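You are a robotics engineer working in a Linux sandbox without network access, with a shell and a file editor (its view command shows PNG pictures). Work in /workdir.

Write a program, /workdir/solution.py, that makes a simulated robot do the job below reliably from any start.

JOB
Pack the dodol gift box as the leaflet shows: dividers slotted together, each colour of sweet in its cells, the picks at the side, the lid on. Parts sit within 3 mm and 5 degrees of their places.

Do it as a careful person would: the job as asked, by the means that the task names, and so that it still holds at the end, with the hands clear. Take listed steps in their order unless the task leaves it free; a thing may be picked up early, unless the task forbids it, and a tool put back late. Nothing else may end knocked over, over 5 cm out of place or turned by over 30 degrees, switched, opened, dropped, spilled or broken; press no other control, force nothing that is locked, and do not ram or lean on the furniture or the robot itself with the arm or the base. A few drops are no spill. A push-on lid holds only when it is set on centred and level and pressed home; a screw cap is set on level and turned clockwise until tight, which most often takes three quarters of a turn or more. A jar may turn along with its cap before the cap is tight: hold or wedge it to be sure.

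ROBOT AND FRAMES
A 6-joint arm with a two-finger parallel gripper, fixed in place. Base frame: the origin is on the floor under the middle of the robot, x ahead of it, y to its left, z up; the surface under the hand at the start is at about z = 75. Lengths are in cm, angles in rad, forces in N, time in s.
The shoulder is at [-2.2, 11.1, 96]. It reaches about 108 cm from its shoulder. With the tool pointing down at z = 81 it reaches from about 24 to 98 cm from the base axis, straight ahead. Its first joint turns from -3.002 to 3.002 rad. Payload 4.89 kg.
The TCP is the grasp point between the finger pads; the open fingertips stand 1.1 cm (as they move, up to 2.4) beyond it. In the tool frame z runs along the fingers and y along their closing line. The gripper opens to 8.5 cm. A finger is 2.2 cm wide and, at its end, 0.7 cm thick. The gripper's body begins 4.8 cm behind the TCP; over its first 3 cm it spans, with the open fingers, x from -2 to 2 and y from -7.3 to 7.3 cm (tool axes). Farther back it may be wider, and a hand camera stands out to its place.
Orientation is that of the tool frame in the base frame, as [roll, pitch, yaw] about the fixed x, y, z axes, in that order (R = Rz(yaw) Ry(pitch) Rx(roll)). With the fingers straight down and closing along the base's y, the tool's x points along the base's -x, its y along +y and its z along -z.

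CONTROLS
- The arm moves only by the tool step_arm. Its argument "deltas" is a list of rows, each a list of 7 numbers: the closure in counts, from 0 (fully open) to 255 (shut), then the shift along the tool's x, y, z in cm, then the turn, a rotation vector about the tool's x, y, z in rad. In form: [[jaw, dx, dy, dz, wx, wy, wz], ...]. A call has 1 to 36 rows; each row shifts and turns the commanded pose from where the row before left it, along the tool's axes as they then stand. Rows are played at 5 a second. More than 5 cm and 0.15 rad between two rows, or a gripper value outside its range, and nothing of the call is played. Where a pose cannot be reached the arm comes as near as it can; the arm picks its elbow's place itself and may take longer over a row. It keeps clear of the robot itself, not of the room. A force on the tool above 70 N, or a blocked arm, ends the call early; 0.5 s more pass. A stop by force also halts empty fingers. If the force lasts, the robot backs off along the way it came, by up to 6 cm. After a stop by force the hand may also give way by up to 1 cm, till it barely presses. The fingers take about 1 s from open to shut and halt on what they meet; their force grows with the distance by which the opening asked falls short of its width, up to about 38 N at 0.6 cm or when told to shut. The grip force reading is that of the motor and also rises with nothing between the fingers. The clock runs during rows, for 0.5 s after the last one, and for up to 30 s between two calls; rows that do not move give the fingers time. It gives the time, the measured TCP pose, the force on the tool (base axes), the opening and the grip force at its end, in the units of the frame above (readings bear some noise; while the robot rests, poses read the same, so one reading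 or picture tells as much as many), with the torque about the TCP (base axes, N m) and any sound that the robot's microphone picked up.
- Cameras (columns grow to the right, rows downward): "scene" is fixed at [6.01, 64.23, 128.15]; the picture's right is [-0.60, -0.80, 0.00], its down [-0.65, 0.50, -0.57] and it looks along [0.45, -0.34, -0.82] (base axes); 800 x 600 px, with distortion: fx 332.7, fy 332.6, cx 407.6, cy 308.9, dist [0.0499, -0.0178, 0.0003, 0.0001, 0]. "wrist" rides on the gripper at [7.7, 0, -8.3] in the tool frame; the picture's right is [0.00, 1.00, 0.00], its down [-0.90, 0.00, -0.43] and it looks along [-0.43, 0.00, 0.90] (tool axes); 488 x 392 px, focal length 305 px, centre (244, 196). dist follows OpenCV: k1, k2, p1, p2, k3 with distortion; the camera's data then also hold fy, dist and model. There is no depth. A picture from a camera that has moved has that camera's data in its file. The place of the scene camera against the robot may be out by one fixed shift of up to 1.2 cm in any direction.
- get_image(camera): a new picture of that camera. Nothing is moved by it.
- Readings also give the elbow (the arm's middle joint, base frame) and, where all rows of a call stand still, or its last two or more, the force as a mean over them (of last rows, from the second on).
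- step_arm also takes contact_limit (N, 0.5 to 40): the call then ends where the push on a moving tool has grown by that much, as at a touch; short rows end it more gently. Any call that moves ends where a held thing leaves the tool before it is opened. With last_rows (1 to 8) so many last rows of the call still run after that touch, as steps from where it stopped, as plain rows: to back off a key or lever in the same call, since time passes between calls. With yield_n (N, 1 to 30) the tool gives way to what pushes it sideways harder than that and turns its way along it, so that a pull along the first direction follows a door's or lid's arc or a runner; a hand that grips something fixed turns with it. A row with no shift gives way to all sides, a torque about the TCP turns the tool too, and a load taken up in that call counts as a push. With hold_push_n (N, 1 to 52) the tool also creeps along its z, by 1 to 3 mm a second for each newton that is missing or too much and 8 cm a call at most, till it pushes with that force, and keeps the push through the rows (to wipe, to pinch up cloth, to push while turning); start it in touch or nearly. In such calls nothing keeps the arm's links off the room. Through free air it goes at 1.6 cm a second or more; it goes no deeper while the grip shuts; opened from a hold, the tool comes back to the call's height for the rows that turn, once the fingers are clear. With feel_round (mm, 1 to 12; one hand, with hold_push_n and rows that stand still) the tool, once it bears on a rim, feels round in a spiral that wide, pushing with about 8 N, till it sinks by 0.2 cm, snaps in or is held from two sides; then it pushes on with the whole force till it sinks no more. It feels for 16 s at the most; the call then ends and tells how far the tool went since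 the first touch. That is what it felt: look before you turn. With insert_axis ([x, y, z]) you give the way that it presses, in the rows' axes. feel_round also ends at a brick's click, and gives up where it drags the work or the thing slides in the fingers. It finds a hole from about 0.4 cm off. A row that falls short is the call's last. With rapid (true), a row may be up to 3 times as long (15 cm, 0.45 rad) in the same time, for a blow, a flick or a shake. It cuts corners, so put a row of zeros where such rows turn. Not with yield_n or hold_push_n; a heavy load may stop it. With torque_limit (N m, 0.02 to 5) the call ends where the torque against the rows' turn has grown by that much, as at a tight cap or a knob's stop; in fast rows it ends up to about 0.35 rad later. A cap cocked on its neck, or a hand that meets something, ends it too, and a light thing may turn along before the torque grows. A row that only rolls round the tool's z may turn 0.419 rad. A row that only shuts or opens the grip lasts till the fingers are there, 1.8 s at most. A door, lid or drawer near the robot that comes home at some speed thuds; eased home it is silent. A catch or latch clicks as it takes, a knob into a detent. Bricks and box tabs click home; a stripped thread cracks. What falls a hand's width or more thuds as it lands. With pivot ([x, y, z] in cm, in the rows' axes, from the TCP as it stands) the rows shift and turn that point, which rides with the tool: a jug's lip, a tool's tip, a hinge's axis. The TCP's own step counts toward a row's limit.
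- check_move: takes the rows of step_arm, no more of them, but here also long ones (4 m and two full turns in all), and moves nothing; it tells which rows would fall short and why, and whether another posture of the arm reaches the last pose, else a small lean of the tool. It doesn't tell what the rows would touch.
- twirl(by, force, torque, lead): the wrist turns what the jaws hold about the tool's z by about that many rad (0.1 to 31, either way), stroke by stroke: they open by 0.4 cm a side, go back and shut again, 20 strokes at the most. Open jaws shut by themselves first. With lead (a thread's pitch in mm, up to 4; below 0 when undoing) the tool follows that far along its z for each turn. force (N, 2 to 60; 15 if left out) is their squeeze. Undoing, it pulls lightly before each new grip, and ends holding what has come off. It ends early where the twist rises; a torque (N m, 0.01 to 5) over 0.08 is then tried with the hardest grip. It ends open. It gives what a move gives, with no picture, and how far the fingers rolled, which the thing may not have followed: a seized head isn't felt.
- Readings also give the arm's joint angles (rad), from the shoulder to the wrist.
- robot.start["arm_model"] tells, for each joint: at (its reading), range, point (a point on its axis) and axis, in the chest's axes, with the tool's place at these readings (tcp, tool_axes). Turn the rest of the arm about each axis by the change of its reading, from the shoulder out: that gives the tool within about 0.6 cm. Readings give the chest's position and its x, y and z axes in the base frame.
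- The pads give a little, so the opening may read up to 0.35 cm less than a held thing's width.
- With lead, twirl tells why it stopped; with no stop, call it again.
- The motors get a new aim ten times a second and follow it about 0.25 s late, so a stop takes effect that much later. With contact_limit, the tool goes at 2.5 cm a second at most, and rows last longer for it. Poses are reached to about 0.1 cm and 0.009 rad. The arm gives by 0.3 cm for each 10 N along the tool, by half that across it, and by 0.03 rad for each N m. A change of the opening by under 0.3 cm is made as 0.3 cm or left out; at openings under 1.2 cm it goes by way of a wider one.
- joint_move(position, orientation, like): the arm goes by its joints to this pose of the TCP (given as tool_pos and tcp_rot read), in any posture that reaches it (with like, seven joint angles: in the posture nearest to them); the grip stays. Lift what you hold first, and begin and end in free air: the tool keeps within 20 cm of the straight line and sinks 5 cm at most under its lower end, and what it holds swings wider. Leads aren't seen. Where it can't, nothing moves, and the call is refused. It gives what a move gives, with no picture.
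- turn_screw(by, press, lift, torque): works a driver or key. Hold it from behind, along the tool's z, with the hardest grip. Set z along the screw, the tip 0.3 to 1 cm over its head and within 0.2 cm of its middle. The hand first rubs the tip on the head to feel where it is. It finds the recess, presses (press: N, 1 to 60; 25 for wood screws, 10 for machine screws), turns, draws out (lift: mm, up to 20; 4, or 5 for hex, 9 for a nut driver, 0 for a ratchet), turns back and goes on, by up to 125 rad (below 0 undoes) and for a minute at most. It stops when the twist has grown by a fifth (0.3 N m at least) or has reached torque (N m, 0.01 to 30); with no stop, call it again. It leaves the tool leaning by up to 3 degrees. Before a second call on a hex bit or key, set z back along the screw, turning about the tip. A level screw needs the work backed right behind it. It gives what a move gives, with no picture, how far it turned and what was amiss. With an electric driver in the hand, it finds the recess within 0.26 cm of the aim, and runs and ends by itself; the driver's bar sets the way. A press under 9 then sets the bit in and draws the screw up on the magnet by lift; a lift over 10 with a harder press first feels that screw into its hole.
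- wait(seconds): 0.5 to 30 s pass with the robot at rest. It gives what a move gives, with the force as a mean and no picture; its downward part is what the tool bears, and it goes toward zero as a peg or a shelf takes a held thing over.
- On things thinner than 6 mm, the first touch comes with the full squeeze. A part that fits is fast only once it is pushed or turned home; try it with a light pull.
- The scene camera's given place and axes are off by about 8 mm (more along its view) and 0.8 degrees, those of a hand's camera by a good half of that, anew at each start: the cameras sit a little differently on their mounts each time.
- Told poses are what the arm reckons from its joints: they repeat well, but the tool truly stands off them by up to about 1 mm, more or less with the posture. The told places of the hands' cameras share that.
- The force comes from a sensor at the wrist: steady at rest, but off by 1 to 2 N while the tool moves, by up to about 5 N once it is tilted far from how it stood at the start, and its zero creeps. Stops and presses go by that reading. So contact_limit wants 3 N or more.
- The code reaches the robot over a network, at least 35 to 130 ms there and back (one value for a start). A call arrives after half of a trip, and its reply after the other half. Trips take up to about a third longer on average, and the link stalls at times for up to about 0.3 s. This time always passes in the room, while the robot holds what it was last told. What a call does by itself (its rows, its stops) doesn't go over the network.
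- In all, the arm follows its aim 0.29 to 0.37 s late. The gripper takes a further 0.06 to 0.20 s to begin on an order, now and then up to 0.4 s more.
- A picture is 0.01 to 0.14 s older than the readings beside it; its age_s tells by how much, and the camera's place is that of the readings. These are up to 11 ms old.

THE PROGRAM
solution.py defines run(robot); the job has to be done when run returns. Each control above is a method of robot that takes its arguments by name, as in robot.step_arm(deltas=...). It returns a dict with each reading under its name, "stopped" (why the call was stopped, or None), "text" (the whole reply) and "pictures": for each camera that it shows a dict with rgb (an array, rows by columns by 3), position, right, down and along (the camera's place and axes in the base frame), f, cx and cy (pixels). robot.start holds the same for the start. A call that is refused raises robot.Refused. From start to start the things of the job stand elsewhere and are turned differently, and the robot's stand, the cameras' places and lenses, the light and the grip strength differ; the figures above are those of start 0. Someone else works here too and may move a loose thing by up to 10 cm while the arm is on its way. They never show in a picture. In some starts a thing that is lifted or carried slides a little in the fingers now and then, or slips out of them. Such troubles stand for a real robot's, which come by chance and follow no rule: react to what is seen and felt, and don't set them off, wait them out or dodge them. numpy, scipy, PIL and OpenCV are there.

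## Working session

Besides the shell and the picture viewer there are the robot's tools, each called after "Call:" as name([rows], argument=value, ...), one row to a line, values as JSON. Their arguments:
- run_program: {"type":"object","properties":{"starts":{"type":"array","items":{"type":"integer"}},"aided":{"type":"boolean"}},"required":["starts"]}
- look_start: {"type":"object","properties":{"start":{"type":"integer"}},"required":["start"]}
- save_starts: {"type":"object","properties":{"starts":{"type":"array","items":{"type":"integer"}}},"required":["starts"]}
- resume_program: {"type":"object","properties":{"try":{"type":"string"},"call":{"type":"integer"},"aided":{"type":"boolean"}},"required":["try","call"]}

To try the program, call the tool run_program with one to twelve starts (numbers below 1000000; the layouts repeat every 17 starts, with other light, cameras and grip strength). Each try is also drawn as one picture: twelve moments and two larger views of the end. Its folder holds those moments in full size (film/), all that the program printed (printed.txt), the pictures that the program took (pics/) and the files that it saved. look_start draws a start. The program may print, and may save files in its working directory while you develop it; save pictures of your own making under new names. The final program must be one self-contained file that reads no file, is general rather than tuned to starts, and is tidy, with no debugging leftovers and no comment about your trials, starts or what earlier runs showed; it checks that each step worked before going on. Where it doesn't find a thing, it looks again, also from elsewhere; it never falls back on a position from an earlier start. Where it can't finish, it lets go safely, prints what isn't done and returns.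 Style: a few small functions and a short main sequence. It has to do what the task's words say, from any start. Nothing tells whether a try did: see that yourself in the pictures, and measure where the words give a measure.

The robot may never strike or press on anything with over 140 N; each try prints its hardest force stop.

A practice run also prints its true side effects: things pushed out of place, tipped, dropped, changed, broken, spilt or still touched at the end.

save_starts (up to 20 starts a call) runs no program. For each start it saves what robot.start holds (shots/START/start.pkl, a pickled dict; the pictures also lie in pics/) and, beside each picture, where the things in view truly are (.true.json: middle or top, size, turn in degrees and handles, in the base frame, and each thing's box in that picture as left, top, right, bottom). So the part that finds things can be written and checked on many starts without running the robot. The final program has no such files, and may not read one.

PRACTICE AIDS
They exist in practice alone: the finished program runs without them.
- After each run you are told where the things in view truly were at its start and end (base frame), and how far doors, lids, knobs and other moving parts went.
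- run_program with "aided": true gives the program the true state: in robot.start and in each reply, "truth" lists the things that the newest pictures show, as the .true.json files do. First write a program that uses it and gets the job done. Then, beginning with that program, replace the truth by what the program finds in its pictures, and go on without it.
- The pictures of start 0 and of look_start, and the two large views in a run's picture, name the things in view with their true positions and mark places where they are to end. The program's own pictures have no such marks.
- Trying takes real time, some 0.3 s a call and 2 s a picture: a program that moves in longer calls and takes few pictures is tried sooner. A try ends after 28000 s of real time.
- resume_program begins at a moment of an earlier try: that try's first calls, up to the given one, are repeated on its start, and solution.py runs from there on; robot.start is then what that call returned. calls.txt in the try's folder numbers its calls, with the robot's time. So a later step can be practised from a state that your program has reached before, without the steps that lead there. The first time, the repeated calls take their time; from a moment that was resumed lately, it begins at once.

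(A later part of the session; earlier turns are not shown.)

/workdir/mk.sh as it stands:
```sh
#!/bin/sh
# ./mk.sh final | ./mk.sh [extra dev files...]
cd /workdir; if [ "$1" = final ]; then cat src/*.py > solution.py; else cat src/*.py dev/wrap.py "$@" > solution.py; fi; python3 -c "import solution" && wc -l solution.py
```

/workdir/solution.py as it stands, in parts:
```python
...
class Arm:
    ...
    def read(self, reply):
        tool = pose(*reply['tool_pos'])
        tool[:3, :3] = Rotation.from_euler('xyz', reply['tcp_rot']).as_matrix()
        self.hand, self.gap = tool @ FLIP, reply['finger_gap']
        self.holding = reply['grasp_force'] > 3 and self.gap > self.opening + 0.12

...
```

Call:
run_program(starts=[226,240,241,244,245,248,251], aided=true)

```text
start 226: the program ran to its end; ended at 2179 s after 1176 calls; force stops 0; side effects: none; picture: runs/046_start226/film.png
truly, at the start (base frame, cm): red gift box middle [53.3, 20.2, 77.0], turned 117.0 degrees; slotted card divider middle [47.0, 52.4, 76.8], turned -91.0 degrees; slotted card divider middle [51.0, 52.4, 76.8], turned -91.0 degrees; slotted card divider middle [55.0, 52.3, 76.8], turned -91.0 degrees; slotted card divider middle [59.0, 52.3, 76.8], turned -91.0 degrees; brown soursop sweet middle [71.6, 60.6, 77.3], turned -91.0 degrees; brown soursop sweet middle [64.6, 60.7, 77.3], turned 50.0 degrees; brown soursop sweet middle [52.7, -0.7, 77.3], turned -163.0 degrees; green pandan sweet middle [72.4, 54.3, 77.3], turned -144.0 degrees; green pandan sweet middle [64.8, 50.8, 77.3], turned 86.0 degrees; green pandan sweet middle [51.3, -11.6, 77.3], turned -122.0 degrees; purple yam sweet middle [70.0, 23.0, 76.5], turned -25.0 degrees; purple yam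 sweet middle [64.2, 37.8, 77.0], turned 106.0 degrees; purple yam sweet middle [38.0, -16.6, 76.5], turned -121.0 degrees; bamboo pick packet middle [40.9, -3.8, 76.3], turned 126.0 degrees; window lid middle [65.3, -11.9, 77.9], turned -91.0 degrees
truly, at the end (base frame, cm): red gift box middle [54.4, 20.6, 77.0], turned 120.0 degrees; slotted card divider middle [52.6, 18.1, 76.4], turned 120.0 degrees; slotted card divider middle [57.5, 21.0, 76.4], turned 120.0 degrees; slotted card divider middle [53.6, 22.0, 76.4], turned 30.0 degrees; slotted card divider middle [56.4, 17.1, 76.4], turned -150.0 degrees; brown soursop sweet middle [57.0, 27.4, 76.9], turned -117.0 degrees; brown soursop sweet middle [55.0, 19.6, 76.9], turned 0.0 degrees; brown soursop sweet middle [53.0, 11.7, 76.9], turned 122.0 degrees; green pandan sweet middle [62.8, 17.5, 76.9], turned 121.0 degrees; green pandan sweet middle [52.2, 24.5, 76.9], turned 121.0 degrees; green pandan sweet middle [50.0, 16.7, 76.9], turned -116.0 degrees; purple yam sweet middle [60.0, 22.5, 76.9], turned -3.0 degrees; purple yam sweet middle [57.9, 14.7, 76.9], turned 121.0 degrees; purple yam sweet middle [47.2, 21.7, 76.9], turned -3.0 degrees; bamboo pick packet middle [50.2, 28.1, 76.2], turned -150.0 degrees; window lid middle [54.4, 20.6, 79.5], turned -60.0 degrees
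The box is packed.

start 240: the program ran to its end; ended at 2093 s after 1058 calls; force stops 0; side effects: none; picture: runs/046_start240/film.png
truly, at the start (base frame, cm): red gift box middle [68.0, 15.9, 77.0], turned 5.0 degrees; slotted card divider middle [61.5, 43.7, 76.8], turned -90.0 degrees; slotted card divider middle [65.5, 43.7, 76.8], turned -90.0 degrees; slotted card divider middle [69.5, 43.7, 76.8], turned -90.0 degrees; slotted card divider middle [73.5, 43.7, 76.8], turned -90.0 degrees; brown soursop sweet middle [86.0, 52.2, 77.3], turned -90.0 degrees; brown soursop sweet middle [79.0, 52.2, 77.3], turned 51.0 degrees; brown soursop sweet middle [66.0, -7.7, 77.3], turned -168.0 degrees; green pandan sweet middle [87.8, 41.5, 77.3], turned -2.0 degrees; green pandan sweet middle [79.0, 43.7, 77.3], turned 98.0 degrees; green pandan sweet middle [54.0, -12.2, 76.5], turned -41.0 degrees; purple yam sweet middle [86.0, 35.2, 77.3], turned 4.0 degrees; purple yam sweet middle [77.0, 29.0, 76.9], turned 113.0 degrees; purple yam sweet middle [67.0, -25.8, 77.3], turned 93.0 degrees; bamboo pick packet middle [45.4, -10.4, 75.8], turned 67.0 degrees; window lid middle [80.0, -16.2, 77.9], turned -90.0 degrees
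truly, at the end (base frame, cm): red gift box middle [66.6, 15.5, 77.0], turned 4.0 degrees; slotted card divider middle [65.2, 18.2, 76.4], turned -176.0 degrees; slotted card divider middle [65.6, 12.6, 76.4], turned -176.0 degrees; slotted card divider middle [68.3, 15.6, 76.4], turned -86.0 degrees; slotted card divider middle [62.5, 15.2, 76.4], turned -86.0 degrees; brown soursop sweet middle [71.5, 10.2, 76.9], turned 4.0 degrees; brown soursop sweet middle [65.4, 15.5, 76.9], turned 125.0 degrees; brown soursop sweet middle [59.1, 20.5, 76.9], turned -115.0 degrees; green pandan sweet middle [60.2, 9.3, 76.9], turned 4.0 degrees; green pandan sweet middle [71.0, 15.9, 76.9], turned 125.0 degrees; green pandan sweet middle [64.9, 21.2, 76.9], turned 127.0 degrees; purple yam sweet middle [65.8, 9.7, 76.9], turned -115.0 degrees; purple yam sweet middle [59.7, 14.9, 76.9], turned 128.0 degrees; purple yam sweet middle [70.6, 21.5, 76.9], turned 4.0 degrees; bamboo pick packet middle [75.1, 16.3, 76.2], turned 94.0 degrees; window lid middle [66.6, 15.5, 79.5], turned 4.0 degrees
The box is packed.

start 241: the program ran to its end; ended at 1999 s after 1059 calls; force stops 0; side effects: none; picture: runs/046_start241/film.png
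truly, at the start (base frame, cm): red gift box middle [75.8, 5.9, 77.0], turned 180.0 degrees; slotted card divider middle [56.5, 38.7, 76.8], turned -90.0 degrees; slotted card divider middle [60.5, 38.7, 76.8], turned -90.0 degrees; slotted card divider middle [64.5, 38.7, 76.8], turned -90.0 degrees; slotted card divider middle [68.5, 38.7, 76.8], turned -90.0 degrees; brown soursop sweet middle [82.5, 51.4, 77.3], turned -92.0 degrees; brown soursop sweet middle [74.0, 47.2, 77.3], turned 51.0 degrees; brown soursop sweet middle [60.8, -12.4, 77.3], turned -169.0 degrees; green pandan sweet middle [84.7, 40.5, 77.3], turned -133.0 degrees; green pandan sweet middle [77.6, 39.3, 77.3], turned -169.0 degrees; green pandan sweet middle [54.1, -18.1, 77.3], turned -107.0 degrees; purple yam sweet middle [82.9, 19.9, 76.5], turned 57.0 degrees; purple yam sweet middle [78.6, 30.2, 77.3], turned 93.0 degrees; purple yam sweet middle [54.7, -31.4, 77.3], turned -67.0 degrees; bamboo pick packet middle [51.0, -7.8, 76.2], turned -67.0 degrees; window lid middle [74.6, -21.1, 77.9], turned -91.0 degrees
truly, at the end (base frame, cm): red gift box middle [76.8, 6.1, 77.0], turned 179.0 degrees; slotted card divider middle [78.0, 3.2, 76.4], turned 179.0 degrees; slotted card divider middle [78.1, 8.9, 76.4], turned 179.0 degrees; slotted card divider middle [75.2, 6.1, 76.4], turned -91.0 degrees; slotted card divider middle [80.9, 6.0, 76.4], turned -91.0 degrees; brown soursop sweet middle [72.4, 11.8, 76.9], turned -62.0 degrees; brown soursop sweet middle [78.1, 6.1, 76.9], turned -61.0 degrees; brown soursop sweet middle [83.6, 0.2, 76.9], turned 57.0 degrees; green pandan sweet middle [83.9, 11.6, 76.9], turned -62.0 degrees; green pandan sweet middle [72.2, 6.2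, 76.9], turned 58.0 degrees; green pandan sweet middle [77.8, 0.3, 76.9], turned -180.0 degrees; purple yam sweet middle [78.1, 11.8, 76.9], turned 60.0 degrees; purple yam sweet middle [83.8, 6.1, 76.9], turned 60.0 degrees; purple yam sweet middle [72.3, 0.5, 76.9], turned 59.0 degrees; window lid middle [76.9, 6.1, 79.5], turned -1.0 degrees
The box is packed.

start 244: the program ran to its end; ended at 1956 s after 1081 calls; force stops 0; side effects: none; picture: runs/046_start244/film.png
truly, at the start (base frame, cm): red gift box middle [74.3, 27.0, 77.0], turned -103.0 degrees; slotted card divider middle [56.5, 58.7, 76.8], turned -90.0 degrees; slotted card divider middle [60.5, 58.7, 76.8], turned -90.0 degrees; slotted card divider middle [64.5, 58.7, 76.8], turned -90.0 degrees; slotted card divider middle [68.5, 58.7, 76.8], turned -90.0 degrees; brown soursop sweet middle [79.6, 69.8, 77.3], turned 76.0 degrees; brown soursop sweet middle [72.1, 69.9, 77.3], turned 83.0 degrees; brown soursop sweet middle [59.0, 11.4, 77.3], turned -156.0 degrees; green pandan sweet middle [80.8, 61.1, 77.3], turned 78.0 degrees; green pandan sweet middle [71.8, 63.1, 77.3], turned 90.0 degrees; green pandan sweet middle [54.9, 3.6, 77.3], turned 73.0 degrees; purple yam sweet middle [77.1, 43.1, 76.5], turned 149.0 degrees; purple yam sweet middle [74.0, 50.2, 77.3], turned 145.0 degrees; purple yam sweet middle [59.9, -15.5, 77.0], turned 103.0 degrees; bamboo pick packet middle [40.7, 5.0, 75.8], turned -174.0 degrees; window lid middle [75.0, -1.2, 77.9], turned -90.0 degrees
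truly, at the end (base frame, cm): red gift box middle [74.1, 28.0, 77.0], turned -103.0 degrees; slotted card divider middle [77.2, 28.6, 76.4], turned -103.0 degrees; slotted card divider middle [71.7, 29.9, 76.4], turned 77.0 degrees; slotted card divider middle [73.8, 26.5, 76.4], turned 167.0 degrees; slotted card divider middle [75.1, 32.1, 76.4], turned 167.0 degrees; brown soursop sweet middle [67.5, 25.0, 76.9], turned 17.0 degrees; brown soursop sweet middle [74.4, 29.3, 76.9], turned -106.0 degrees; brown soursop sweet middle [81.2, 33.4, 76.9], turned -101.0 degrees; green pandan sweet middle [70.2, 36.1, 76.9], turned 16.0 degrees; green pandan sweet middle [73.2, 23.8, 76.9], turned 17.0 degrees; green pandan sweet middle [80.0, 27.9, 76.9], turned 18.0 degrees; purple yam sweet middle [68.9, 30.5, 76.9], turned 139.0 degrees; purple yam sweet middle [75.7, 34.7, 76.9], turned 136.0 degrees; purple yam sweet middle [78.6, 22.4, 76.9], turned 137.0 degrees; bamboo pick packet middle [72.3, 19.8, 76.2], turned 167.0 degrees; window lid middle [74.1, 28.0, 79.5], turned 77.0 degrees
The box is packed.

start 245: the program ran to its end; ended at 2189 s after 1121 calls; force stops 0; side effects: none; picture: runs/046_start245/film.png
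truly, at the start (base frame, cm): red gift box middle [70.4, 28.9, 77.0], turned -85.0 degrees; slotted card divider middle [56.5, 58.7, 76.8], turned -90.0 degrees; slotted card divider middle [60.5, 58.7, 76.8], turned -90.0 degrees; slotted card divider middle [64.5, 58.7, 76.8], turned -90.0 degrees; slotted card divider middle [68.5, 58.7, 76.8], turned -90.0 degrees; brown soursop sweet middle [83.2, 65.7, 77.3], turned 60.0 degrees; brown soursop sweet middle [76.2, 69.5, 77.3], turned 166.0 degrees; brown soursop sweet middle [59.5, 11.4, 77.3], turned 145.0 degrees; green pandan sweet middle [84.3, 57.7, 77.3], turned -168.0 degrees; green pandan sweet middle [74.0, 58.7, 77.3], turned 98.0 degrees; green pandan sweet middle [59.1, -6.9, 77.3], turned -17.0 degrees; purple yam sweet middle [78.7, 47.2, 77.3], turned -145.0 degrees; purple yam sweet middle [72.4, 44.0, 77.0], turned -74.0 degrees; purple yam sweet middle [61.0, -14.3, 77.3], turned -21.0 degrees; bamboo pick packet middle [47.5, 4.8, 75.8], turned -126.0 degrees; window lid middle [76.3, 0.9, 77.9], turned -94.0 degrees
truly, at the end (base frame, cm): red gift box middle [70.4, 27.6, 77.0], turned -82.0 degrees; slotted card divider middle [73.1, 29.3, 76.4], turned -82.0 degrees; slotted card divider middle [67.5, 28.5, 76.4], turned -82.0 degrees; slotted card divider middle [70.7, 26.0, 76.4], turned 8.0 degrees; slotted card divider middle [69.9, 31.7, 76.4], turned -172.0 degrees; brown soursop sweet middle [65.4, 22.4, 76.9], turned 41.0 degrees; brown soursop sweet middle [70.4, 29.0, 76.9], turned 38.0 degrees; brown soursop sweet middle [75.2, 35.3, 76.9], turned 158.0 degrees; green pandan sweet middle [63.9, 33.8, 76.9], turned 39.0 degrees; green pandan sweet middle [71.1, 23.3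, 76.9], turned 39.0 degrees; green pandan sweet middle [76.1, 29.6, 76.9], turned 40.0 degrees; purple yam sweet middle [64.6, 28.1, 76.9], turned 159.0 degrees; purple yam sweet middle [69.4, 34.5, 76.9], turned -82.0 degrees; purple yam sweet middle [76.8, 24.0, 76.9], turned 39.0 degrees; bamboo pick packet middle [71.5, 19.1, 76.2], turned -172.0 degrees; window lid middle [70.5, 27.6, 79.5], turned -82.0 degrees
The box is packed.

start 248: the program ran to its end; ended at 1995 s after 1070 calls; force stops 0; side effects: none; picture: runs/046_start248/film.png
truly, at the start (base frame, cm): red gift box middle [66.9, 11.8, 77.0], turned 13.0 degrees; slotted card divider middle [51.1, 38.1, 76.8], turned -87.0 degrees; slotted card divider middle [55.1, 38.3, 76.8], turned -87.0 degrees; slotted card divider middle [59.1, 38.4, 76.8], turned -87.0 degrees; slotted card divider middle [63.1, 38.6, 76.8], turned -87.0 degrees; brown soursop sweet middle [76.7, 49.1, 77.3], turned 105.0 degrees; brown soursop sweet middle [67.1, 46.8, 77.3], turned -1.0 degrees; brown soursop sweet middle [57.4, -13.4, 77.3], turned -170.0 degrees; green pandan sweet middle [78.3, 41.3, 77.3], turned -82.0 degrees; green pandan sweet middle [69.0, 37.6, 77.3], turned -157.0 degrees; green pandan sweet middle [41.3, -13.1, 76.5], turned -60.0 degrees; purple yam sweet middle [77.2, 26.9, 77.3], turned 60.0 degrees; purple yam sweet middle [69.0, 30.4, 77.3], turned 148.0 degrees; purple yam sweet middle [43.7, -25.0, 76.5], turned -50.0 degrees; bamboo pick packet middle [56.3, -32.5, 76.6], turned -79.0 degrees; window lid middle [71.0, -22.4, 77.9], turned -92.0 degrees
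truly, at the end (base frame, cm): red gift box middle [66.4, 11.0, 77.0], turned 13.0 degrees; slotted card divider middle [64.6, 13.5, 76.4], turned 13.0 degrees; slotted card divider middle [65.8, 8.0, 76.4], turned -167.0 degrees; slotted card divider middle [68.0, 11.4, 76.4], turned 103.0 degrees; slotted card divider middle [62.4, 10.1, 76.4], turned 103.0 degrees; brown soursop sweet middle [72.1, 6.4, 76.9], turned 134.0 degrees; brown soursop sweet middle [65.2, 10.8, 76.9], turned -107.0 degrees; brown soursop sweet middle [58.4, 15.1, 76.9], turned 136.0 degrees; green pandan sweet middle [60.9, 3.9, 76.9], turned -110.0 degrees; green pandan sweet middle [70.6, 11.9, 76.9], turned 136.0 degrees; green pandan sweet middle [64.0, 16.4, 76.9], turned 11.0 degrees; purple yam sweet middle [66.5, 5.1, 76.9], turned 15.0 degrees; purple yam sweet middle [59.8, 9.5, 76.9], turned 134.0 degrees; purple yam sweet middle [69.6, 17.5, 76.9], turned -109.0 degrees; bamboo pick packet middle [74.8, 12.8, 76.2], turned -77.0 degrees; window lid middle [66.4, 11.0, 79.5], turned 13.0 degrees
The box is packed.

start 251: the program ran to its end; ended at 2154 s after 1122 calls; force stops 0; side effects: none; picture: runs/046_start251/film.png
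truly, at the start (base frame, cm): red gift box middle [59.5, 15.6, 77.0], turned -6.0 degrees; slotted card divider middle [47.7, 43.6, 76.8], turned -90.0 degrees; slotted card divider middle [51.7, 43.6, 76.8], turned -90.0 degrees; slotted card divider middle [55.7, 43.6, 76.8], turned -90.0 degrees; slotted card divider middle [59.7, 43.6, 76.8], turned -90.0 degrees; brown soursop sweet middle [75.2, 51.7, 77.3], turned 0.0 degrees; brown soursop sweet middle [65.2, 52.0, 77.3], turned 51.0 degrees; brown soursop sweet middle [51.8, -4.1, 77.3], turned -165.0 degrees; green pandan sweet middle [73.5, 40.5, 77.3], turned -103.0 degrees; green pandan sweet middle [64.1, 41.9, 77.3], turned 152.0 degrees; green pandan sweet middle [53.6, -16.7, 77.3], turned 9.0 degrees; purple yam sweet middle [73.9, 33.3, 77.3], turned 98.0 degrees; purple yam sweet middle [65.2, 31.2, 77.3], turned -60.0 degrees; purple yam sweet middle [51.2, -25.2, 77.3], turned 130.0 degrees; bamboo pick packet middle [44.2, -4.6, 76.5], turned 113.0 degrees; window lid middle [66.2, -11.9, 77.9], turned -87.0 degrees
truly, at the end (base frame, cm): red gift box middle [59.0, 14.7, 77.0], turned -6.0 degrees; slotted card divider middle [58.0, 17.7, 76.4], turned 174.0 degrees; slotted card divider middle [57.4, 12.1, 76.4], turned 174.0 degrees; slotted card divider middle [60.6, 14.6, 76.4], turned -96.0 degrees; slotted card divider middle [54.9, 15.2, 76.4], turned -96.0 degrees; brown soursop sweet middle [57.8, 14.8, 76.9], turned -7.0 degrees; brown soursop sweet middle [52.7, 21.1, 76.9], turned -6.0 degrees; brown soursop sweet middle [62.8, 8.6, 76.9], turned -126.0 degrees; green pandan sweet middle [51.4, 9.9, 76.9], turned -128.0 degrees; green pandan sweet middle [63.5, 14.2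, 76.9], turned -126.0 degrees; green pandan sweet middle [58.4, 20.7, 76.9], turned 116.0 degrees; purple yam sweet middle [57.1, 9.2, 76.9], turned -6.0 degrees; purple yam sweet middle [52.1, 15.5, 76.9], turned -127.0 degrees; purple yam sweet middle [63.9, 19.8, 76.9], turned -127.0 degrees; bamboo pick packet middle [67.6, 13.8, 76.2], turned -96.0 degrees; window lid middle [58.9, 14.7, 79.5], turned -6.0 degrees
The box is packed.
```

```bash
cd /workdir; cd dev && python3 verdict.py '046_*' 2>&1 | cut -c1-220; cat ends.py; grep -c INJECT ../runs/046*/log.txt; grep -h MISHAP ../runs/046*/log.txt | cut -d' ' -f2- | sort | uniq -c | sort -nr
```

```text
046_start226 worst 0.14 cm 4 deg OK | The box is packed.
046_start240 worst 0.26 cm 4 deg OK | The box is packed.
046_start241 worst 0.23 cm 2 deg OK | The box is packed.
046_start244 worst 0.20 cm 3 deg OK | The box is packed.
046_start245 worst 0.24 cm 3 deg OK | The box is packed.
046_start248 worst 0.20 cm 3 deg OK | The box is packed.
046_start251 worst 0.19 cm 2 deg OK | The box is packed.
"""judge pasted end truths: lines 'N | ...truly, at the end...' on stdin"""
import sys,re
from verdict import judge
for l in sys.stdin:
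    T=[dict(name=a.strip(),centre=eval(b),yaw=float(c)) for a,b,c in re.findall(r'([a-z ]+) middle (\[.*?\]), turned (\S+) degrees',l.split('):')[-1])]
    if T: print(l[:6],judge(T))
../runs/046_start226/log.txt:14
../runs/046_start240/log.txt:10
../runs/046_start241/log.txt:12
../runs/046_start244/log.txt:10
../runs/046_start245/log.txt:9
../runs/046_start248/log.txt:10
../runs/046_start251/log.txt:6
     71 MISHAP in work_on a move was stopped
      2 MISHAP in pick the fingers met something
      1 MISHAP in place the green sweet did not go in
      1 MISHAP in pick the fingers missed the divider
      1 MISHAP in pick the fingers missed the brown sweet
      1 MISHAP in pick a move was stopped
```

```bash
cd /workdir && ./mk.sh final && cp solution.py dev/final_v2.py && python3 -m pyflakes solution.py 2>&1 | head; python3 -c "import ast;ast.parse(open('solution.py').read())"; awk 'length>128' solution.py | wc -l; grep -n -i -E "open\(|truth|pickle|debug|trial|start [0-9]|run [0-9]|print\(" solution.py; cat dev/verdict.py; ls runs/046_start251 | head
```

```text
1301 solution.py
python3.13: No module named pyflakes
0
1271:            print(f'While putting it aside: {mishap}.')
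1297:            print(f'Trying again: {mishap}.')
1300:    print('Not done: ' + ', '.join(undone) if undone else 'The box is packed.')
"""verdict.py 'RUN_*'  (aided runs)   |   verdict.py - < pasted reply"""
import sys,re,glob,pickle,os,numpy as np
CELLS={'brown':((-1,1),(0,0),(1,-1)),'green':((0,1),(1,0),(-1,-1)),'purple':((1,1),(-1,0),(0,-1))}; P=5.715
SEATS=[('slotted',-1.25,s*P/2,76.4,0,180,0) for s in(1,-1)]+[('slotted',-1.25+s*P/2,0,76.4,90,180,180) for s in(1,-1)]+[(c,-1.25+i*P,j*P,76.9,0,120,0) for c,L in CELLS.items() for i,j in L]+[('bamboo',8.575,0,76.2,90,180,0),('window',0,0,79.5,0,180,0)]
def judge(T):
    B=[t for t in T if t['name'].startswith('red gift')]
    if not B: return 'no truth'
    b=B[0]; a=np.radians(b['yaw']); R=np.array([[np.cos(a),np.sin(a)],[-np.sin(a),np.cos(a)]]); bad=[]; wd=wy=0
    for k,(n,x,y,z,yaw,per,tilt) in enumerate(SEATS):
        C=[(np.hypot(*(R@np.subtract(t['centre'][:2],b['centre'][:2])-(x,y))),t['centre'][2]-z,(t['yaw']-b['yaw']-yaw+per/2)%per-per/2,t.get('tilt',tilt)) for t in T if t['name'].startswith(n)]
        c=min(C,key=lambda c:c[0]+abs(c[2])/30) if C else None
        if c is None or c[0]>3: bad.append(f'#{k}?'); continue
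        wd=max(wd,c[0]); wy=max(wy,abs(c[2]))
        if c[0]>.29 or abs(c[1])>.25 or abs(c[2])>4.5 or abs(c[3]-tilt)>4: bad.append(f'#{k}(d{c[0]:.2f} z{c[1]:.1f} y{c[2]:.0f} t{c[3]})')
    return f'worst {wd:.2f} cm {wy:.0f} deg '+(' '.join(bad) or 'OK')
if __name__=='__main__':
    for d in sorted(glob.glob('/workdir/runs/'+sys.argv[1])):
        if not os.path.exists(d+'/log.pkl'): print(os.path.basename(d),'no log'); continue
        L=pickle.load(open(d+'/log.pkl','rb')); T=[]
        for v in L['views'][::-1][:3]:
            for t in v['truth'] or []:
                if not any(q['name']==t['name'] and np.linalg.norm(np.subtract(q['centre'],t['centre']))<.8 and abs(q['yaw']-t['yaw'])<20 for q in T): T.append(t)
        print(os.path.basename(d),judge(T),'|',open(d+'/printed.txt').read().strip().split('\n')[-1][:60])
calls.txt
film
film.png
log.pkl
log.txt
pics
printed.txt
solution.py
```

Call:
run_program(starts=[306,307,308,309,310,311,312,313,314,315])

```text
start 306: the program ran to its end; ended at 1510 s after 804 calls; force stops 0; side effects: none; picture: runs/047_start306/film.png
truly, at the start (base frame, cm): red gift box middle [61.3, 11.0, 77.0], turned -87.0 degrees; slotted card divider middle [46.5, 43.7, 76.8], turned -90.0 degrees; slotted card divider middle [50.5, 43.7, 76.8], turned -90.0 degrees; slotted card divider middle [54.5, 43.7, 76.8], turned -90.0 degrees; slotted card divider middle [58.5, 43.7, 76.8], turned -90.0 degrees; brown soursop sweet middle [73.6, 52.1, 77.3], turned -20.0 degrees; brown soursop sweet middle [64.0, 52.2, 77.3], turned 51.0 degrees; brown soursop sweet middle [51.7, -9.7, 77.3], turned -90.0 degrees; green pandan sweet middle [72.0, 39.4, 77.3], turned 148.0 degrees; green pandan sweet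 middle [66.1, 45.5, 77.3], turned -10.0 degrees; green pandan sweet middle [39.5, -18.3, 76.5], turned 147.0 degrees; purple yam sweet middle [70.2, 26.3, 76.5], turned -41.0 degrees; purple yam sweet middle [64.0, 35.2, 77.3], turned 145.0 degrees; purple yam sweet middle [46.5, -28.3, 77.3], turned 148.0 degrees; bamboo pick packet middle [37.3, -1.8, 75.8], turned -132.0 degrees; window lid middle [66.7, -15.0, 77.9], turned -90.0 degrees
truly, at the end (base frame, cm): red gift box middle [61.2, 13.1, 77.0], turned -87.0 degrees; slotted card divider middle [64.0, 14.5, 76.4], turned -87.0 degrees; slotted card divider middle [58.4, 14.2, 76.4], turned -87.0 degrees; slotted card divider middle [61.3, 11.5, 76.4], turned -177.0 degrees; slotted card divider middle [61.0, 17.2, 76.4], turned -177.0 degrees; brown soursop sweet middle [55.8, 8.4, 76.9], turned -86.0 degrees; brown soursop sweet middle [61.2, 14.3, 76.9], turned -89.0 degrees; brown soursop sweet middle [66.5, 20.4, 76.9], turned -86.0 degrees; green pandan sweet middle [55.2, 19.7, 76.9], turned 34.0 degrees; green pandan sweet middle [61.4, 8.6, 76.9], turned -87.0 degrees; green pandan sweet middle [66.8, 14.8, 76.9], turned 155.0 degrees; purple yam sweet middle [55.5, 14.0, 76.9], turned -87.0 degrees; purple yam sweet middle [60.8, 20.1, 76.9], turned 153.0 degrees; purple yam sweet middle [67.2, 9.0, 76.9], turned 152.0 degrees; bamboo pick packet middle [61.7, 4.5, 76.2], turned -177.0 degrees; window lid middle [61.3, 13.1, 79.5], turned 93.0 degrees
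Trying again: a move was stopped.
Trying again: a move was stopped.
The box is packed.

start 307: the program ran to its end; ended at 1549 s after 807 calls; force stops 0; side effects: none; picture: runs/047_start307/film.png
truly, at the start (base frame, cm): red gift box middle [60.8, 13.2, 77.0], turned -173.0 degrees; slotted card divider middle [47.5, 44.2, 76.8], turned -91.0 degrees; slotted card divider middle [51.5, 44.1, 76.8], turned -91.0 degrees; slotted card divider middle [55.5, 44.0, 76.8], turned -91.0 degrees; slotted card divider middle [59.5, 43.9, 76.8], turned -91.0 degrees; brown soursop sweet middle [74.3, 54.4, 77.3], turned 58.0 degrees; brown soursop sweet middle [67.0, 58.6, 76.9], turned -64.0 degrees; brown soursop sweet middle [53.1, -5.5, 77.3], turned -112.0 degrees; green pandan sweet middle [71.5, 41.7, 77.3], turned -29.0 degrees; green pandan sweet middle [64.3, 48.2, 77.3], turned 123.0 degrees; green pandan sweet middle [43.7, -17.1, 77.3], turned -172.0 degrees; purple yam sweet middle [73.5, 33.3, 77.3], turned -130.0 degrees; purple yam sweet middle [64.7, 35.3, 77.3], turned 144.0 degrees; purple yam sweet middle [46.8, -28.8, 77.1], turned -113.0 degrees; bamboo pick packet middle [42.9, -4.9, 76.2], turned 97.0 degrees; window lid middle [64.4, -17.7, 77.9], turned -101.0 degrees
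truly, at the end (base frame, cm): red gift box middle [62.4, 12.8, 77.0], turned -173.0 degrees; slotted card divider middle [64.0, 10.1, 76.4], turned -173.0 degrees; slotted card divider middle [63.3, 15.7, 76.4], turned -173.0 degrees; slotted card divider middle [60.9, 12.6, 76.4], turned -83.0 degrees; slotted card divider middle [66.5, 13.3, 76.4], turned -83.0 degrees; brown soursop sweet middle [57.5, 18.0, 76.9], turned 65.0 degrees; brown soursop sweet middle [63.6, 12.9, 76.9], turned -54.0 degrees; brown soursop sweet middle [70.0, 8.0, 76.9], turned -170.0 degrees; green pandan sweet middle [68.6, 19.3, 76.9], turned -53.0 degrees; green pandan sweet middle [58.0, 12.3, 76.9], turned -172.0 degrees; green pandan sweet middle [64.3, 7.3, 76.9], turned -53.0 degrees; purple yam sweet middle [62.9, 18.6, 76.9], turned -51.0 degrees; purple yam sweet middle [69.5, 13.6, 76.9], turned 67.0 degrees; purple yam sweet middle [58.8, 6.5, 76.9], turned -51.0 degrees; window lid middle [62.5, 12.8, 79.5], turned 7.0 degrees
The box is packed.

start 308: the program ran to its end; ended at 1501 s after 813 calls; force stops 0; side effects: none; picture: runs/047_start308/film.png
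truly, at the start (base frame, cm): red gift box middle [68.0, 15.9, 77.0], turned 4.0 degrees; slotted card divider middle [61.5, 43.7, 76.8], turned -90.0 degrees; slotted card divider middle [65.5, 43.7, 76.8], turned -90.0 degrees; slotted card divider middle [69.5, 43.7, 76.8], turned -90.0 degrees; slotted card divider middle [73.5, 43.7, 76.8], turned -90.0 degrees; brown soursop sweet middle [86.0, 52.2, 77.3], turned -90.0 degrees; brown soursop sweet middle [79.0, 52.2, 77.3], turned 51.0 degrees; brown soursop sweet middle [66.0, -7.7, 77.3], turned -168.0 degrees; green pandan sweet middle [87.8, 41.5, 77.3], turned -2.0 degrees; green pandan sweet middle [79.0, 43.7, 77.3], turned 98.0 degrees; green pandan sweet middle [54.0, -12.2, 76.5], turned -41.0 degrees; purple yam sweet middle [86.0, 35.2, 77.3], turned 4.0 degrees; purple yam sweet middle [77.0, 29.0, 76.9], turned 113.0 degrees; purple yam sweet middle [67.0, -25.8, 77.3], turned 93.0 degrees; bamboo pick packet middle [45.4, -10.4, 75.8], turned 67.0 degrees; window lid middle [80.0, -16.2, 77.9], turned -90.0 degrees
truly, at the end (base frame, cm): red gift box middle [66.6, 15.0, 77.0], turned 4.0 degrees; slotted card divider middle [65.1, 17.7, 76.4], turned -176.0 degrees; slotted card divider middle [65.5, 12.0, 76.4], turned -176.0 degrees; slotted card divider middle [68.2, 15.1, 76.4], turned -86.0 degrees; slotted card divider middle [62.4, 14.7, 76.4], turned -86.0 degrees; brown soursop sweet middle [71.4, 9.6, 76.9], turned 125.0 degrees; brown soursop sweet middle [65.3, 15.0, 76.9], turned 126.0 degrees; brown soursop sweet middle [59.2, 20.1, 76.9], turned 128.0 degrees; green pandan sweet middle [60.1, 8.9, 76.9], turned 3.0 degrees; green pandan sweet middle [71.0, 15.3, 76.9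], turned 126.0 degrees; green pandan sweet middle [64.9, 20.5, 76.9], turned 125.0 degrees; purple yam sweet middle [65.8, 9.1, 76.9], turned -117.0 degrees; purple yam sweet middle [59.8, 14.4, 76.9], turned 5.0 degrees; purple yam sweet middle [70.6, 21.0, 76.9], turned 4.0 degrees; bamboo pick packet middle [75.0, 15.7, 76.2], turned 94.0 degrees; window lid middle [66.6, 14.9, 79.5], turned 4.0 degrees
The box is packed.

start 309: the program ran to its end; ended at 1414 s after 756 calls; force stops 0; side effects: none; picture: runs/047_start309/film.png
truly, at the start (base frame, cm): red gift box middle [75.8, 5.9, 77.0], turned 180.0 degrees; slotted card divider middle [56.5, 38.7, 76.8], turned -90.0 degrees; slotted card divider middle [60.5, 38.7, 76.8], turned -90.0 degrees; slotted card divider middle [64.5, 38.7, 76.8], turned -90.0 degrees; slotted card divider middle [68.5, 38.7, 76.8], turned -90.0 degrees; brown soursop sweet middle [82.5, 51.4, 77.3], turned -91.0 degrees; brown soursop sweet middle [74.0, 47.2, 77.3], turned 51.0 degrees; brown soursop sweet middle [60.8, -12.3, 77.3], turned -169.0 degrees; green pandan sweet middle [84.7, 40.5, 77.3], turned -132.0 degrees; green pandan sweet middle [77.6, 39.3, 77.3], turned -169.0 degrees; green pandan sweet middle [54.1, -18.0, 77.3], turned -107.0 degrees; purple yam sweet middle [82.9, 19.9, 76.5], turned 57.0 degrees; purple yam sweet middle [78.6, 30.2, 77.3], turned 93.0 degrees; purple yam sweet middle [54.7, -31.3, 77.3], turned -67.0 degrees; bamboo pick packet middle [51.0, -7.7, 76.2], turned -67.0 degrees; window lid middle [74.6, -21.1, 77.9], turned -91.0 degrees
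truly, at the end (base frame, cm): red gift box middle [77.4, 5.9, 77.0], turned 179.0 degrees; slotted card divider middle [78.6, 3.1, 76.4], turned 179.0 degrees; slotted card divider middle [78.7, 8.7, 76.4], turned 179.0 degrees; slotted card divider middle [75.8, 5.9, 76.4], turned -91.0 degrees; slotted card divider middle [81.5, 5.8, 76.4], turned -91.0 degrees; brown soursop sweet middle [73.0, 11.7, 76.9], turned 57.0 degrees; brown soursop sweet middle [78.6, 5.7, 76.9], turned -59.0 degrees; brown soursop sweet middle [84.2, -0.1, 76.9], turned 180.0 degrees; green pandan sweet middle [84.5, 11.5, 76.9], turned -61.0 degrees; green pandan sweet middle [72.9, 6.0, 76.9], turned 59.0 degrees; green pandan sweet middle [78.5, 0.1, 76.9], turned 57.0 degrees; purple yam sweet middle [78.8, 11.5, 76.9], turned 180.0 degrees; purple yam sweet middle [84.4, 5.7, 76.9], turned 58.0 degrees; purple yam sweet middle [72.8, 0.3, 76.9], turned 56.0 degrees; window lid middle [77.3, 5.9, 79.5], turned -1.0 degrees
The box is packed.

start 310: the program ran to its end; ended at 1473 s after 815 calls; force stops 0; side effects: none; picture: runs/047_start310/film.png
truly, at the start (base frame, cm): red gift box middle [72.7, 26.4, 77.0], turned 27.0 degrees; slotted card divider middle [56.5, 58.7, 76.8], turned -90.0 degrees; slotted card divider middle [60.5, 58.7, 76.8], turned -90.0 degrees; slotted card divider middle [64.5, 58.7, 76.8], turned -90.0 degrees; slotted card divider middle [68.5, 58.7, 76.8], turned -90.0 degrees; brown soursop sweet middle [82.1, 66.1, 77.3], turned 89.0 degrees; brown soursop sweet middle [73.8, 71.7, 77.3], turned 97.0 degrees; brown soursop sweet middle [59.6, 8.8, 77.3], turned -102.0 degrees; green pandan sweet middle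 [82.4, 57.2, 77.3], turned -87.0 degrees; green pandan sweet middle [74.0, 58.7, 77.3], turned 98.0 degrees; green pandan sweet middle [60.4, -2.6, 77.3], turned -118.0 degrees; purple yam sweet middle [84.0, 46.4, 77.3], turned -111.0 degrees; purple yam sweet middle [73.5, 42.8, 76.5], turned 9.0 degrees; purple yam sweet middle [53.4, -15.7, 77.1], turned -114.0 degrees; bamboo pick packet middle [51.3, -2.4, 76.3], turned 121.0 degrees; window lid middle [78.5, -10.1, 77.8], turned 159.0 degrees
truly, at the end (base frame, cm): red gift box middle [71.9, 25.8, 77.0], turned 27.0 degrees; slotted card divider middle [69.5, 27.7, 76.4], turned -153.0 degrees; slotted card divider middle [72.1, 22.7, 76.4], turned -153.0 degrees; slotted card divider middle [73.3, 26.5, 76.4], turned 117.0 degrees; slotted card divider middle [68.2, 23.9, 76.4], turned 117.0 degrees; brown soursop sweet middle [78.5, 22.7, 76.9], turned 29.0 degrees; brown soursop sweet middle [70.8, 25.3, 76.9], turned -95.0 degrees; brown soursop sweet middle [63.1, 27.6, 76.9], turned -93.0 degrees; green pandan sweet middle [68.3, 17.5, 76.9], turned 26.0 degrees; green pandan sweet middle [75.9, 27.8, 76.9], turned 30.0 degrees; green pandan sweet middle [68.3, 30.3, 76.9], turned 150.0 degrees; purple yam sweet middle [73.5, 20.1, 76.9], turned 150.0 degrees; purple yam sweet middle [65.8, 22.7, 76.9], turned 27.0 degrees; purple yam sweet middle [73.3, 32.9, 76.9], turned 26.0 degrees; bamboo pick packet middle [79.4, 29.8, 76.2], turned 117.0 degrees; window lid middle [71.8, 25.9, 79.5], turned -153.0 degrees
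The box is packed.

start 311: the program ran to its end; ended at 1544 s after 830 calls; force stops 0; side effects: none; picture: runs/047_start311/film.png
truly, at the start (base frame, cm): red gift box middle [53.3, 20.2, 77.0], turned 117.0 degrees; slotted card divider middle [47.0, 52.4, 76.8], turned -91.0 degrees; slotted card divider middle [51.0, 52.4, 76.8], turned -91.0 degrees; slotted card divider middle [55.0, 52.3, 76.8], turned -91.0 degrees; slotted card divider middle [59.0, 52.3, 76.8], turned -91.0 degrees; brown soursop sweet middle [71.6, 60.6, 77.3], turned -91.0 degrees; brown soursop sweet middle [64.6, 60.7, 77.3], turned 50.0 degrees; brown soursop sweet middle [52.7, -0.7, 77.3], turned -163.0 degrees; green pandan sweet middle [72.4, 54.3, 77.3], turned -144.0 degrees; green pandan sweet middle [64.8, 50.8, 77.3], turned 86.0 degrees; green pandan sweet middle [51.3, -11.6, 77.3], turned -122.0 degrees; purple yam sweet middle [70.0, 23.0, 76.5], turned -25.0 degrees; purple yam sweet middle [64.2, 37.8, 77.0], turned 106.0 degrees; purple yam sweet middle [38.0, -16.6, 76.5], turned -121.0 degrees; bamboo pick packet middle [40.9, -3.8, 76.3], turned 126.0 degrees; window lid middle [65.3, -11.9, 77.9], turned -91.0 degrees
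truly, at the end (base frame, cm): red gift box middle [54.2, 18.9, 77.0], turned 116.0 degrees; slotted card divider middle [52.2, 16.5, 76.4], turned 116.0 degrees; slotted card divider middle [57.3, 19.0, 76.4], turned 116.0 degrees; slotted card divider middle [53.6, 20.3, 76.4], turned -153.0 degrees; slotted card divider middle [56.0, 15.2, 76.4], turned -154.0 degrees; brown soursop sweet middle [57.4, 25.3, 76.9], turned -123.0 degrees; brown soursop sweet middle [54.8, 17.7, 76.9], turned -4.0 degrees; brown soursop sweet middle [52.3, 10.0, 76.9], turned -123.0 degrees; green pandan sweet middle [62.5, 15.1, 76.9], turned 118.0 degrees; green pandan sweet middle [52.3, 22.8, 76.9], turned 118.0 degrees; green pandan sweet middle [49.7, 15.2, 76.9], turned -123.0 degrees; purple yam sweet middle [59.9, 20.3, 76.9], turned -4.0 degrees; purple yam sweet middle [57.4, 12.6, 76.9], turned -7.0 degrees; purple yam sweet middle [47.2, 20.2, 76.9], turned -121.0 degrees; bamboo pick packet middle [50.4, 26.5, 76.2], turned -154.0 degrees; window lid middle [54.2, 18.9, 79.5], turned -63.0 degrees
The box is packed.

start 312: the program ran to its end; ended at 1729 s after 931 calls; force stops 0; side effects: none; picture: runs/047_start312/film.png
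truly, at the start (base frame, cm): red gift box middle [74.3, 27.0, 77.0], turned -103.0 degrees; slotted card divider middle [56.5, 58.7, 76.8], turned -90.0 degrees; slotted card divider middle [60.5, 58.7, 76.8], turned -90.0 degrees; slotted card divider middle [64.5, 58.7, 76.8], turned -90.0 degrees; slotted card divider middle [68.5, 58.7, 76.8], turned -90.0 degrees; brown soursop sweet middle [79.6, 69.8, 77.3], turned 76.0 degrees; brown soursop sweet middle [72.1, 69.9, 77.3], turned 83.0 degrees; brown soursop sweet middle [59.0, 11.4, 77.3], turned -156.0 degrees; green pandan sweet middle [80.8, 61.1, 77.3], turned 78.0 degrees; green pandan sweet middle [71.8, 63.1, 77.3], turned 90.0 degrees; green pandan sweet middle [54.9, 3.6, 77.3], turned 73.0 degrees; purple yam sweet middle [77.1, 43.2, 76.5], turned 150.0 degrees; purple yam sweet middle [74.0, 50.2, 77.3], turned 145.0 degrees; purple yam sweet middle [59.9, -15.5, 77.0], turned 103.0 degrees; bamboo pick packet middle [40.7, 5.0, 75.8], turned -174.0 degrees; window lid middle [75.0, -1.2, 77.9], turned -90.0 degrees
truly, at the end (base frame, cm): red gift box middle [74.3, 27.8, 77.0], turned -105.0 degrees; slotted card divider middle [77.4, 28.2, 76.4], turned -105.0 degrees; slotted card divider middle [72.0, 29.7, 76.4], turned -105.0 degrees; slotted card divider middle [73.9, 26.2, 76.4], turned 165.0 degrees; slotted card divider middle [75.4, 31.7, 76.4], turned 165.0 degrees; brown soursop sweet middle [67.7, 25.0, 76.9], turned 15.0 degrees; brown soursop sweet middle [74.7, 28.9, 76.9], turned 15.0 degrees; brown soursop sweet middle [81.7, 33.0, 76.9], turned -104.0 degrees; green pandan sweet middle [70.6, 36.0, 76.9], turned 134.0 degrees; green pandan sweet middle [73.2,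 23.4, 76.9], turned 14.0 degrees; green pandan sweet middle [80.2, 27.4, 76.9], turned 15.0 degrees; purple yam sweet middle [69.2, 30.4, 76.9], turned 134.0 degrees; purple yam sweet middle [76.2, 34.5, 76.9], turned 133.0 degrees; purple yam sweet middle [78.7, 21.9, 76.9], turned 133.0 degrees; bamboo pick packet middle [72.1, 19.5, 76.2], turned 165.0 degrees; window lid middle [74.4, 27.7, 79.5], turned 75.0 degrees
Trying again: a move was stopped.
The box is packed.

start 313: the program ran to its end; ended at 1426 s after 794 calls; force stops 0; side effects: none; picture: runs/047_start313/film.png
truly, at the start (base frame, cm): red gift box middle [70.4, 28.9, 77.0], turned -85.0 degrees; slotted card divider middle [56.5, 58.7, 76.8], turned -90.0 degrees; slotted card divider middle [60.5, 58.7, 76.8], turned -90.0 degrees; slotted card divider middle [64.5, 58.7, 76.8], turned -90.0 degrees; slotted card divider middle [68.5, 58.7, 76.8], turned -90.0 degrees; brown soursop sweet middle [83.2, 65.7, 77.3], turned 60.0 degrees; brown soursop sweet middle [76.2, 69.5, 77.3], turned 166.0 degrees; brown soursop sweet middle [59.4, 11.4, 77.3], turned 145.0 degrees; green pandan sweet middle [84.3, 57.7, 77.3], turned -168.0 degrees; green pandan sweet middle [74.0, 58.7, 77.3], turned 98.0 degrees; green pandan sweet middle [59.1, -6.9, 77.3], turned -17.0 degrees; purple yam sweet middle [78.7, 47.2, 77.3], turned -145.0 degrees; purple yam sweet middle [72.4, 44.1, 77.0], turned -74.0 degrees; purple yam sweet middle [61.0, -14.3, 77.3], turned -21.0 degrees; bamboo pick packet middle [47.5, 4.9, 75.8], turned -125.0 degrees; window lid middle [76.3, 0.9, 77.9], turned -94.0 degrees
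truly, at the end (base frame, cm): red gift box middle [71.0, 29.6, 77.0], turned -86.0 degrees; slotted card divider middle [73.7, 31.0, 76.4], turned -86.0 degrees; slotted card divider middle [68.1, 30.6, 76.4], turned -86.0 degrees; slotted card divider middle [71.1, 28.0, 76.4], turned -176.0 degrees; slotted card divider middle [70.7, 33.7, 76.4], turned -176.0 degrees; brown soursop sweet middle [65.7, 24.7, 76.9], turned 37.0 degrees; brown soursop sweet middle [70.8, 30.8, 76.9], turned -88.0 degrees; brown soursop sweet middle [76.1, 36.9, 76.9], turned 156.0 degrees; green pandan sweet middle [64.7, 36.0, 76.9], turned 156.0 degrees; green pandan sweet middle [71.3, 25.2, 76.9], turned 36.0 degrees; green pandan sweet middle [76.7, 31.2, 76.9], turned 35.0 degrees; purple yam sweet middle [65.3, 30.3, 76.9], turned 155.0 degrees; purple yam sweet middle [70.5, 36.5, 76.9], turned -85.0 degrees; purple yam sweet middle [77.1, 25.5, 76.9], turned 35.0 degrees; bamboo pick packet middle [71.6, 21.1, 76.2], turned -176.0 degrees; window lid middle [71.0, 29.6, 79.5], turned -86.0 degrees
The box is packed.

start 314: the program ran to its end; ended at 1495 s after 841 calls; force stops 0; side effects: none; picture: runs/047_start314/film.png
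truly, at the start (base frame, cm): red gift box middle [67.4, 19.2, 77.0], turned 158.0 degrees; slotted card divider middle [51.5, 48.7, 76.8], turned -90.0 degrees; slotted card divider middle [55.5, 48.7, 76.8], turned -90.0 degrees; slotted card divider middle [59.5, 48.7, 76.8], turned -90.0 degrees; slotted card divider middle [63.5, 48.7, 76.8], turned -90.0 degrees; brown soursop sweet middle [79.2, 62.9, 77.1], turned 125.0 degrees; brown soursop sweet middle [69.0, 63.0, 77.1], turned 13.0 degrees; brown soursop sweet middle [56.1, -1.5, 77.3], turned 17.0 degrees; green pandan sweet middle [71.0, 55.1, 77.3], turned 53.0 degrees; green pandan sweet middle [69.0, 48.7, 77.3], turned 98.0 degrees; green pandan sweet middle [55.7, -15.1, 77.3], turned -6.0 degrees; purple yam sweet middle [77.6, 39.8, 77.3], turned 144.0 degrees; purple yam sweet middle [69.0, 40.2, 77.3], turned 145.0 degrees; purple yam sweet middle [48.5, -24.3, 77.0], turned 122.0 degrees; bamboo pick packet middle [43.2, -4.1, 76.3], turned 171.0 degrees; window lid middle [74.3, -16.5, 77.8], turned 94.0 degrees
truly, at the end (base frame, cm): red gift box middle [68.3, 19.4, 77.0], turned 158.0 degrees; slotted card divider middle [68.4, 16.3, 76.4], turned 158.0 degrees; slotted card divider middle [70.6, 21.5, 76.4], turned 158.0 degrees; slotted card divider middle [66.8, 20.0, 76.4], turned -112.0 degrees; slotted card divider middle [72.1, 17.9, 76.4], turned -112.0 degrees; brown soursop sweet middle [66.3, 26.2, 76.9], turned 160.0 degrees; brown soursop sweet middle [69.4, 18.9, 76.9], turned 35.0 degrees; brown soursop sweet middle [72.6, 11.4, 76.9], turned -82.0 degrees; green pandan sweet middle [76.9, 22.1, 76.9], turned 38.0 degrees; green pandan sweet middle [64.2, 21.0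, 76.9], turned 159.0 degrees; green pandan sweet middle [67.3, 13.7, 76.9], turned 38.0 degrees; purple yam sweet middle [71.6, 24.2, 76.9], turned 161.0 degrees; purple yam sweet middle [74.9, 16.7, 76.9], turned 37.0 degrees; purple yam sweet middle [62.1, 15.7, 76.9], turned -81.0 degrees; window lid middle [68.3, 19.4, 79.5], turned 158.0 degrees
The box is packed.

start 315: the program ran to its end; ended at 1441 s after 737 calls; force stops 0; side effects: none; picture: runs/047_start315/film.png
truly, at the start (base frame, cm): red gift box middle [63.8, 13.7, 77.0], turned -93.0 degrees; slotted card divider middle [46.5, 43.7, 76.8], turned -90.0 degrees; slotted card divider middle [50.5, 43.7, 76.8], turned -90.0 degrees; slotted card divider middle [54.5, 43.7, 76.8], turned -90.0 degrees; slotted card divider middle [58.5, 43.7, 76.8], turned -90.0 degrees; brown soursop sweet middle [72.8, 53.3, 77.3], turned -22.0 degrees; brown soursop sweet middle [62.4, 51.2, 77.3], turned 162.0 degrees; brown soursop sweet middle [51.4, -2.0, 77.1], turned 157.0 degrees; green pandan sweet middle [71.0, 43.7, 77.3], turned -43.0 degrees; green pandan sweet middle [64.0, 43.7, 77.3], turned 98.0 degrees; green pandan sweet middle [51.0, -16.2, 77.3], turned -121.0 degrees; purple yam sweet middle [67.9, 34.7, 77.3], turned 104.0 degrees; purple yam sweet middle [61.9, 27.9, 76.5], turned 11.0 degrees; purple yam sweet middle [45.0, -31.0, 76.9], turned 168.0 degrees; bamboo pick packet middle [42.6, -2.9, 76.4], turned 117.0 degrees; window lid middle [65.0, -16.2, 77.9], turned -90.0 degrees
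truly, at the end (base frame, cm): red gift box middle [64.1, 15.6, 77.0], turned -96.0 degrees; slotted card divider middle [67.0, 16.5, 76.4], turned -96.0 degrees; slotted card divider middle [61.4, 17.1, 76.4], turned -96.0 degrees; slotted card divider middle [63.9, 14.0, 76.4], turned 174.0 degrees; slotted card divider middle [64.5, 19.7, 76.4], turned 174.0 degrees; brown soursop sweet middle [57.9, 11.8, 76.9], turned -96.0 degrees; brown soursop sweet middle [64.2, 16.9, 76.9], turned 145.0 degrees; brown soursop sweet middle [70.5, 21.9, 76.9], turned 144.0 degrees; green pandan sweet middle [59.2, 23.1, 76.9], turned -95.0 degrees; green pandan sweet middle [63.6, 11.2, 76.9], turned 25.0 degrees; green pandan sweet middle [70.0, 16.3, 76.9], turned -98.0 degrees; purple yam sweet middle [58.5, 17.4, 76.9], turned 24.0 degrees; purple yam sweet middle [64.7, 22.6, 76.9], turned 25.0 degrees; purple yam sweet middle [69.4, 10.6, 76.9], turned -96.0 degrees; bamboo pick packet middle [63.3, 7.1, 76.2], turned 175.0 degrees; window lid middle [64.0, 15.6, 79.5], turned 84.0 degrees
The box is packed.
```

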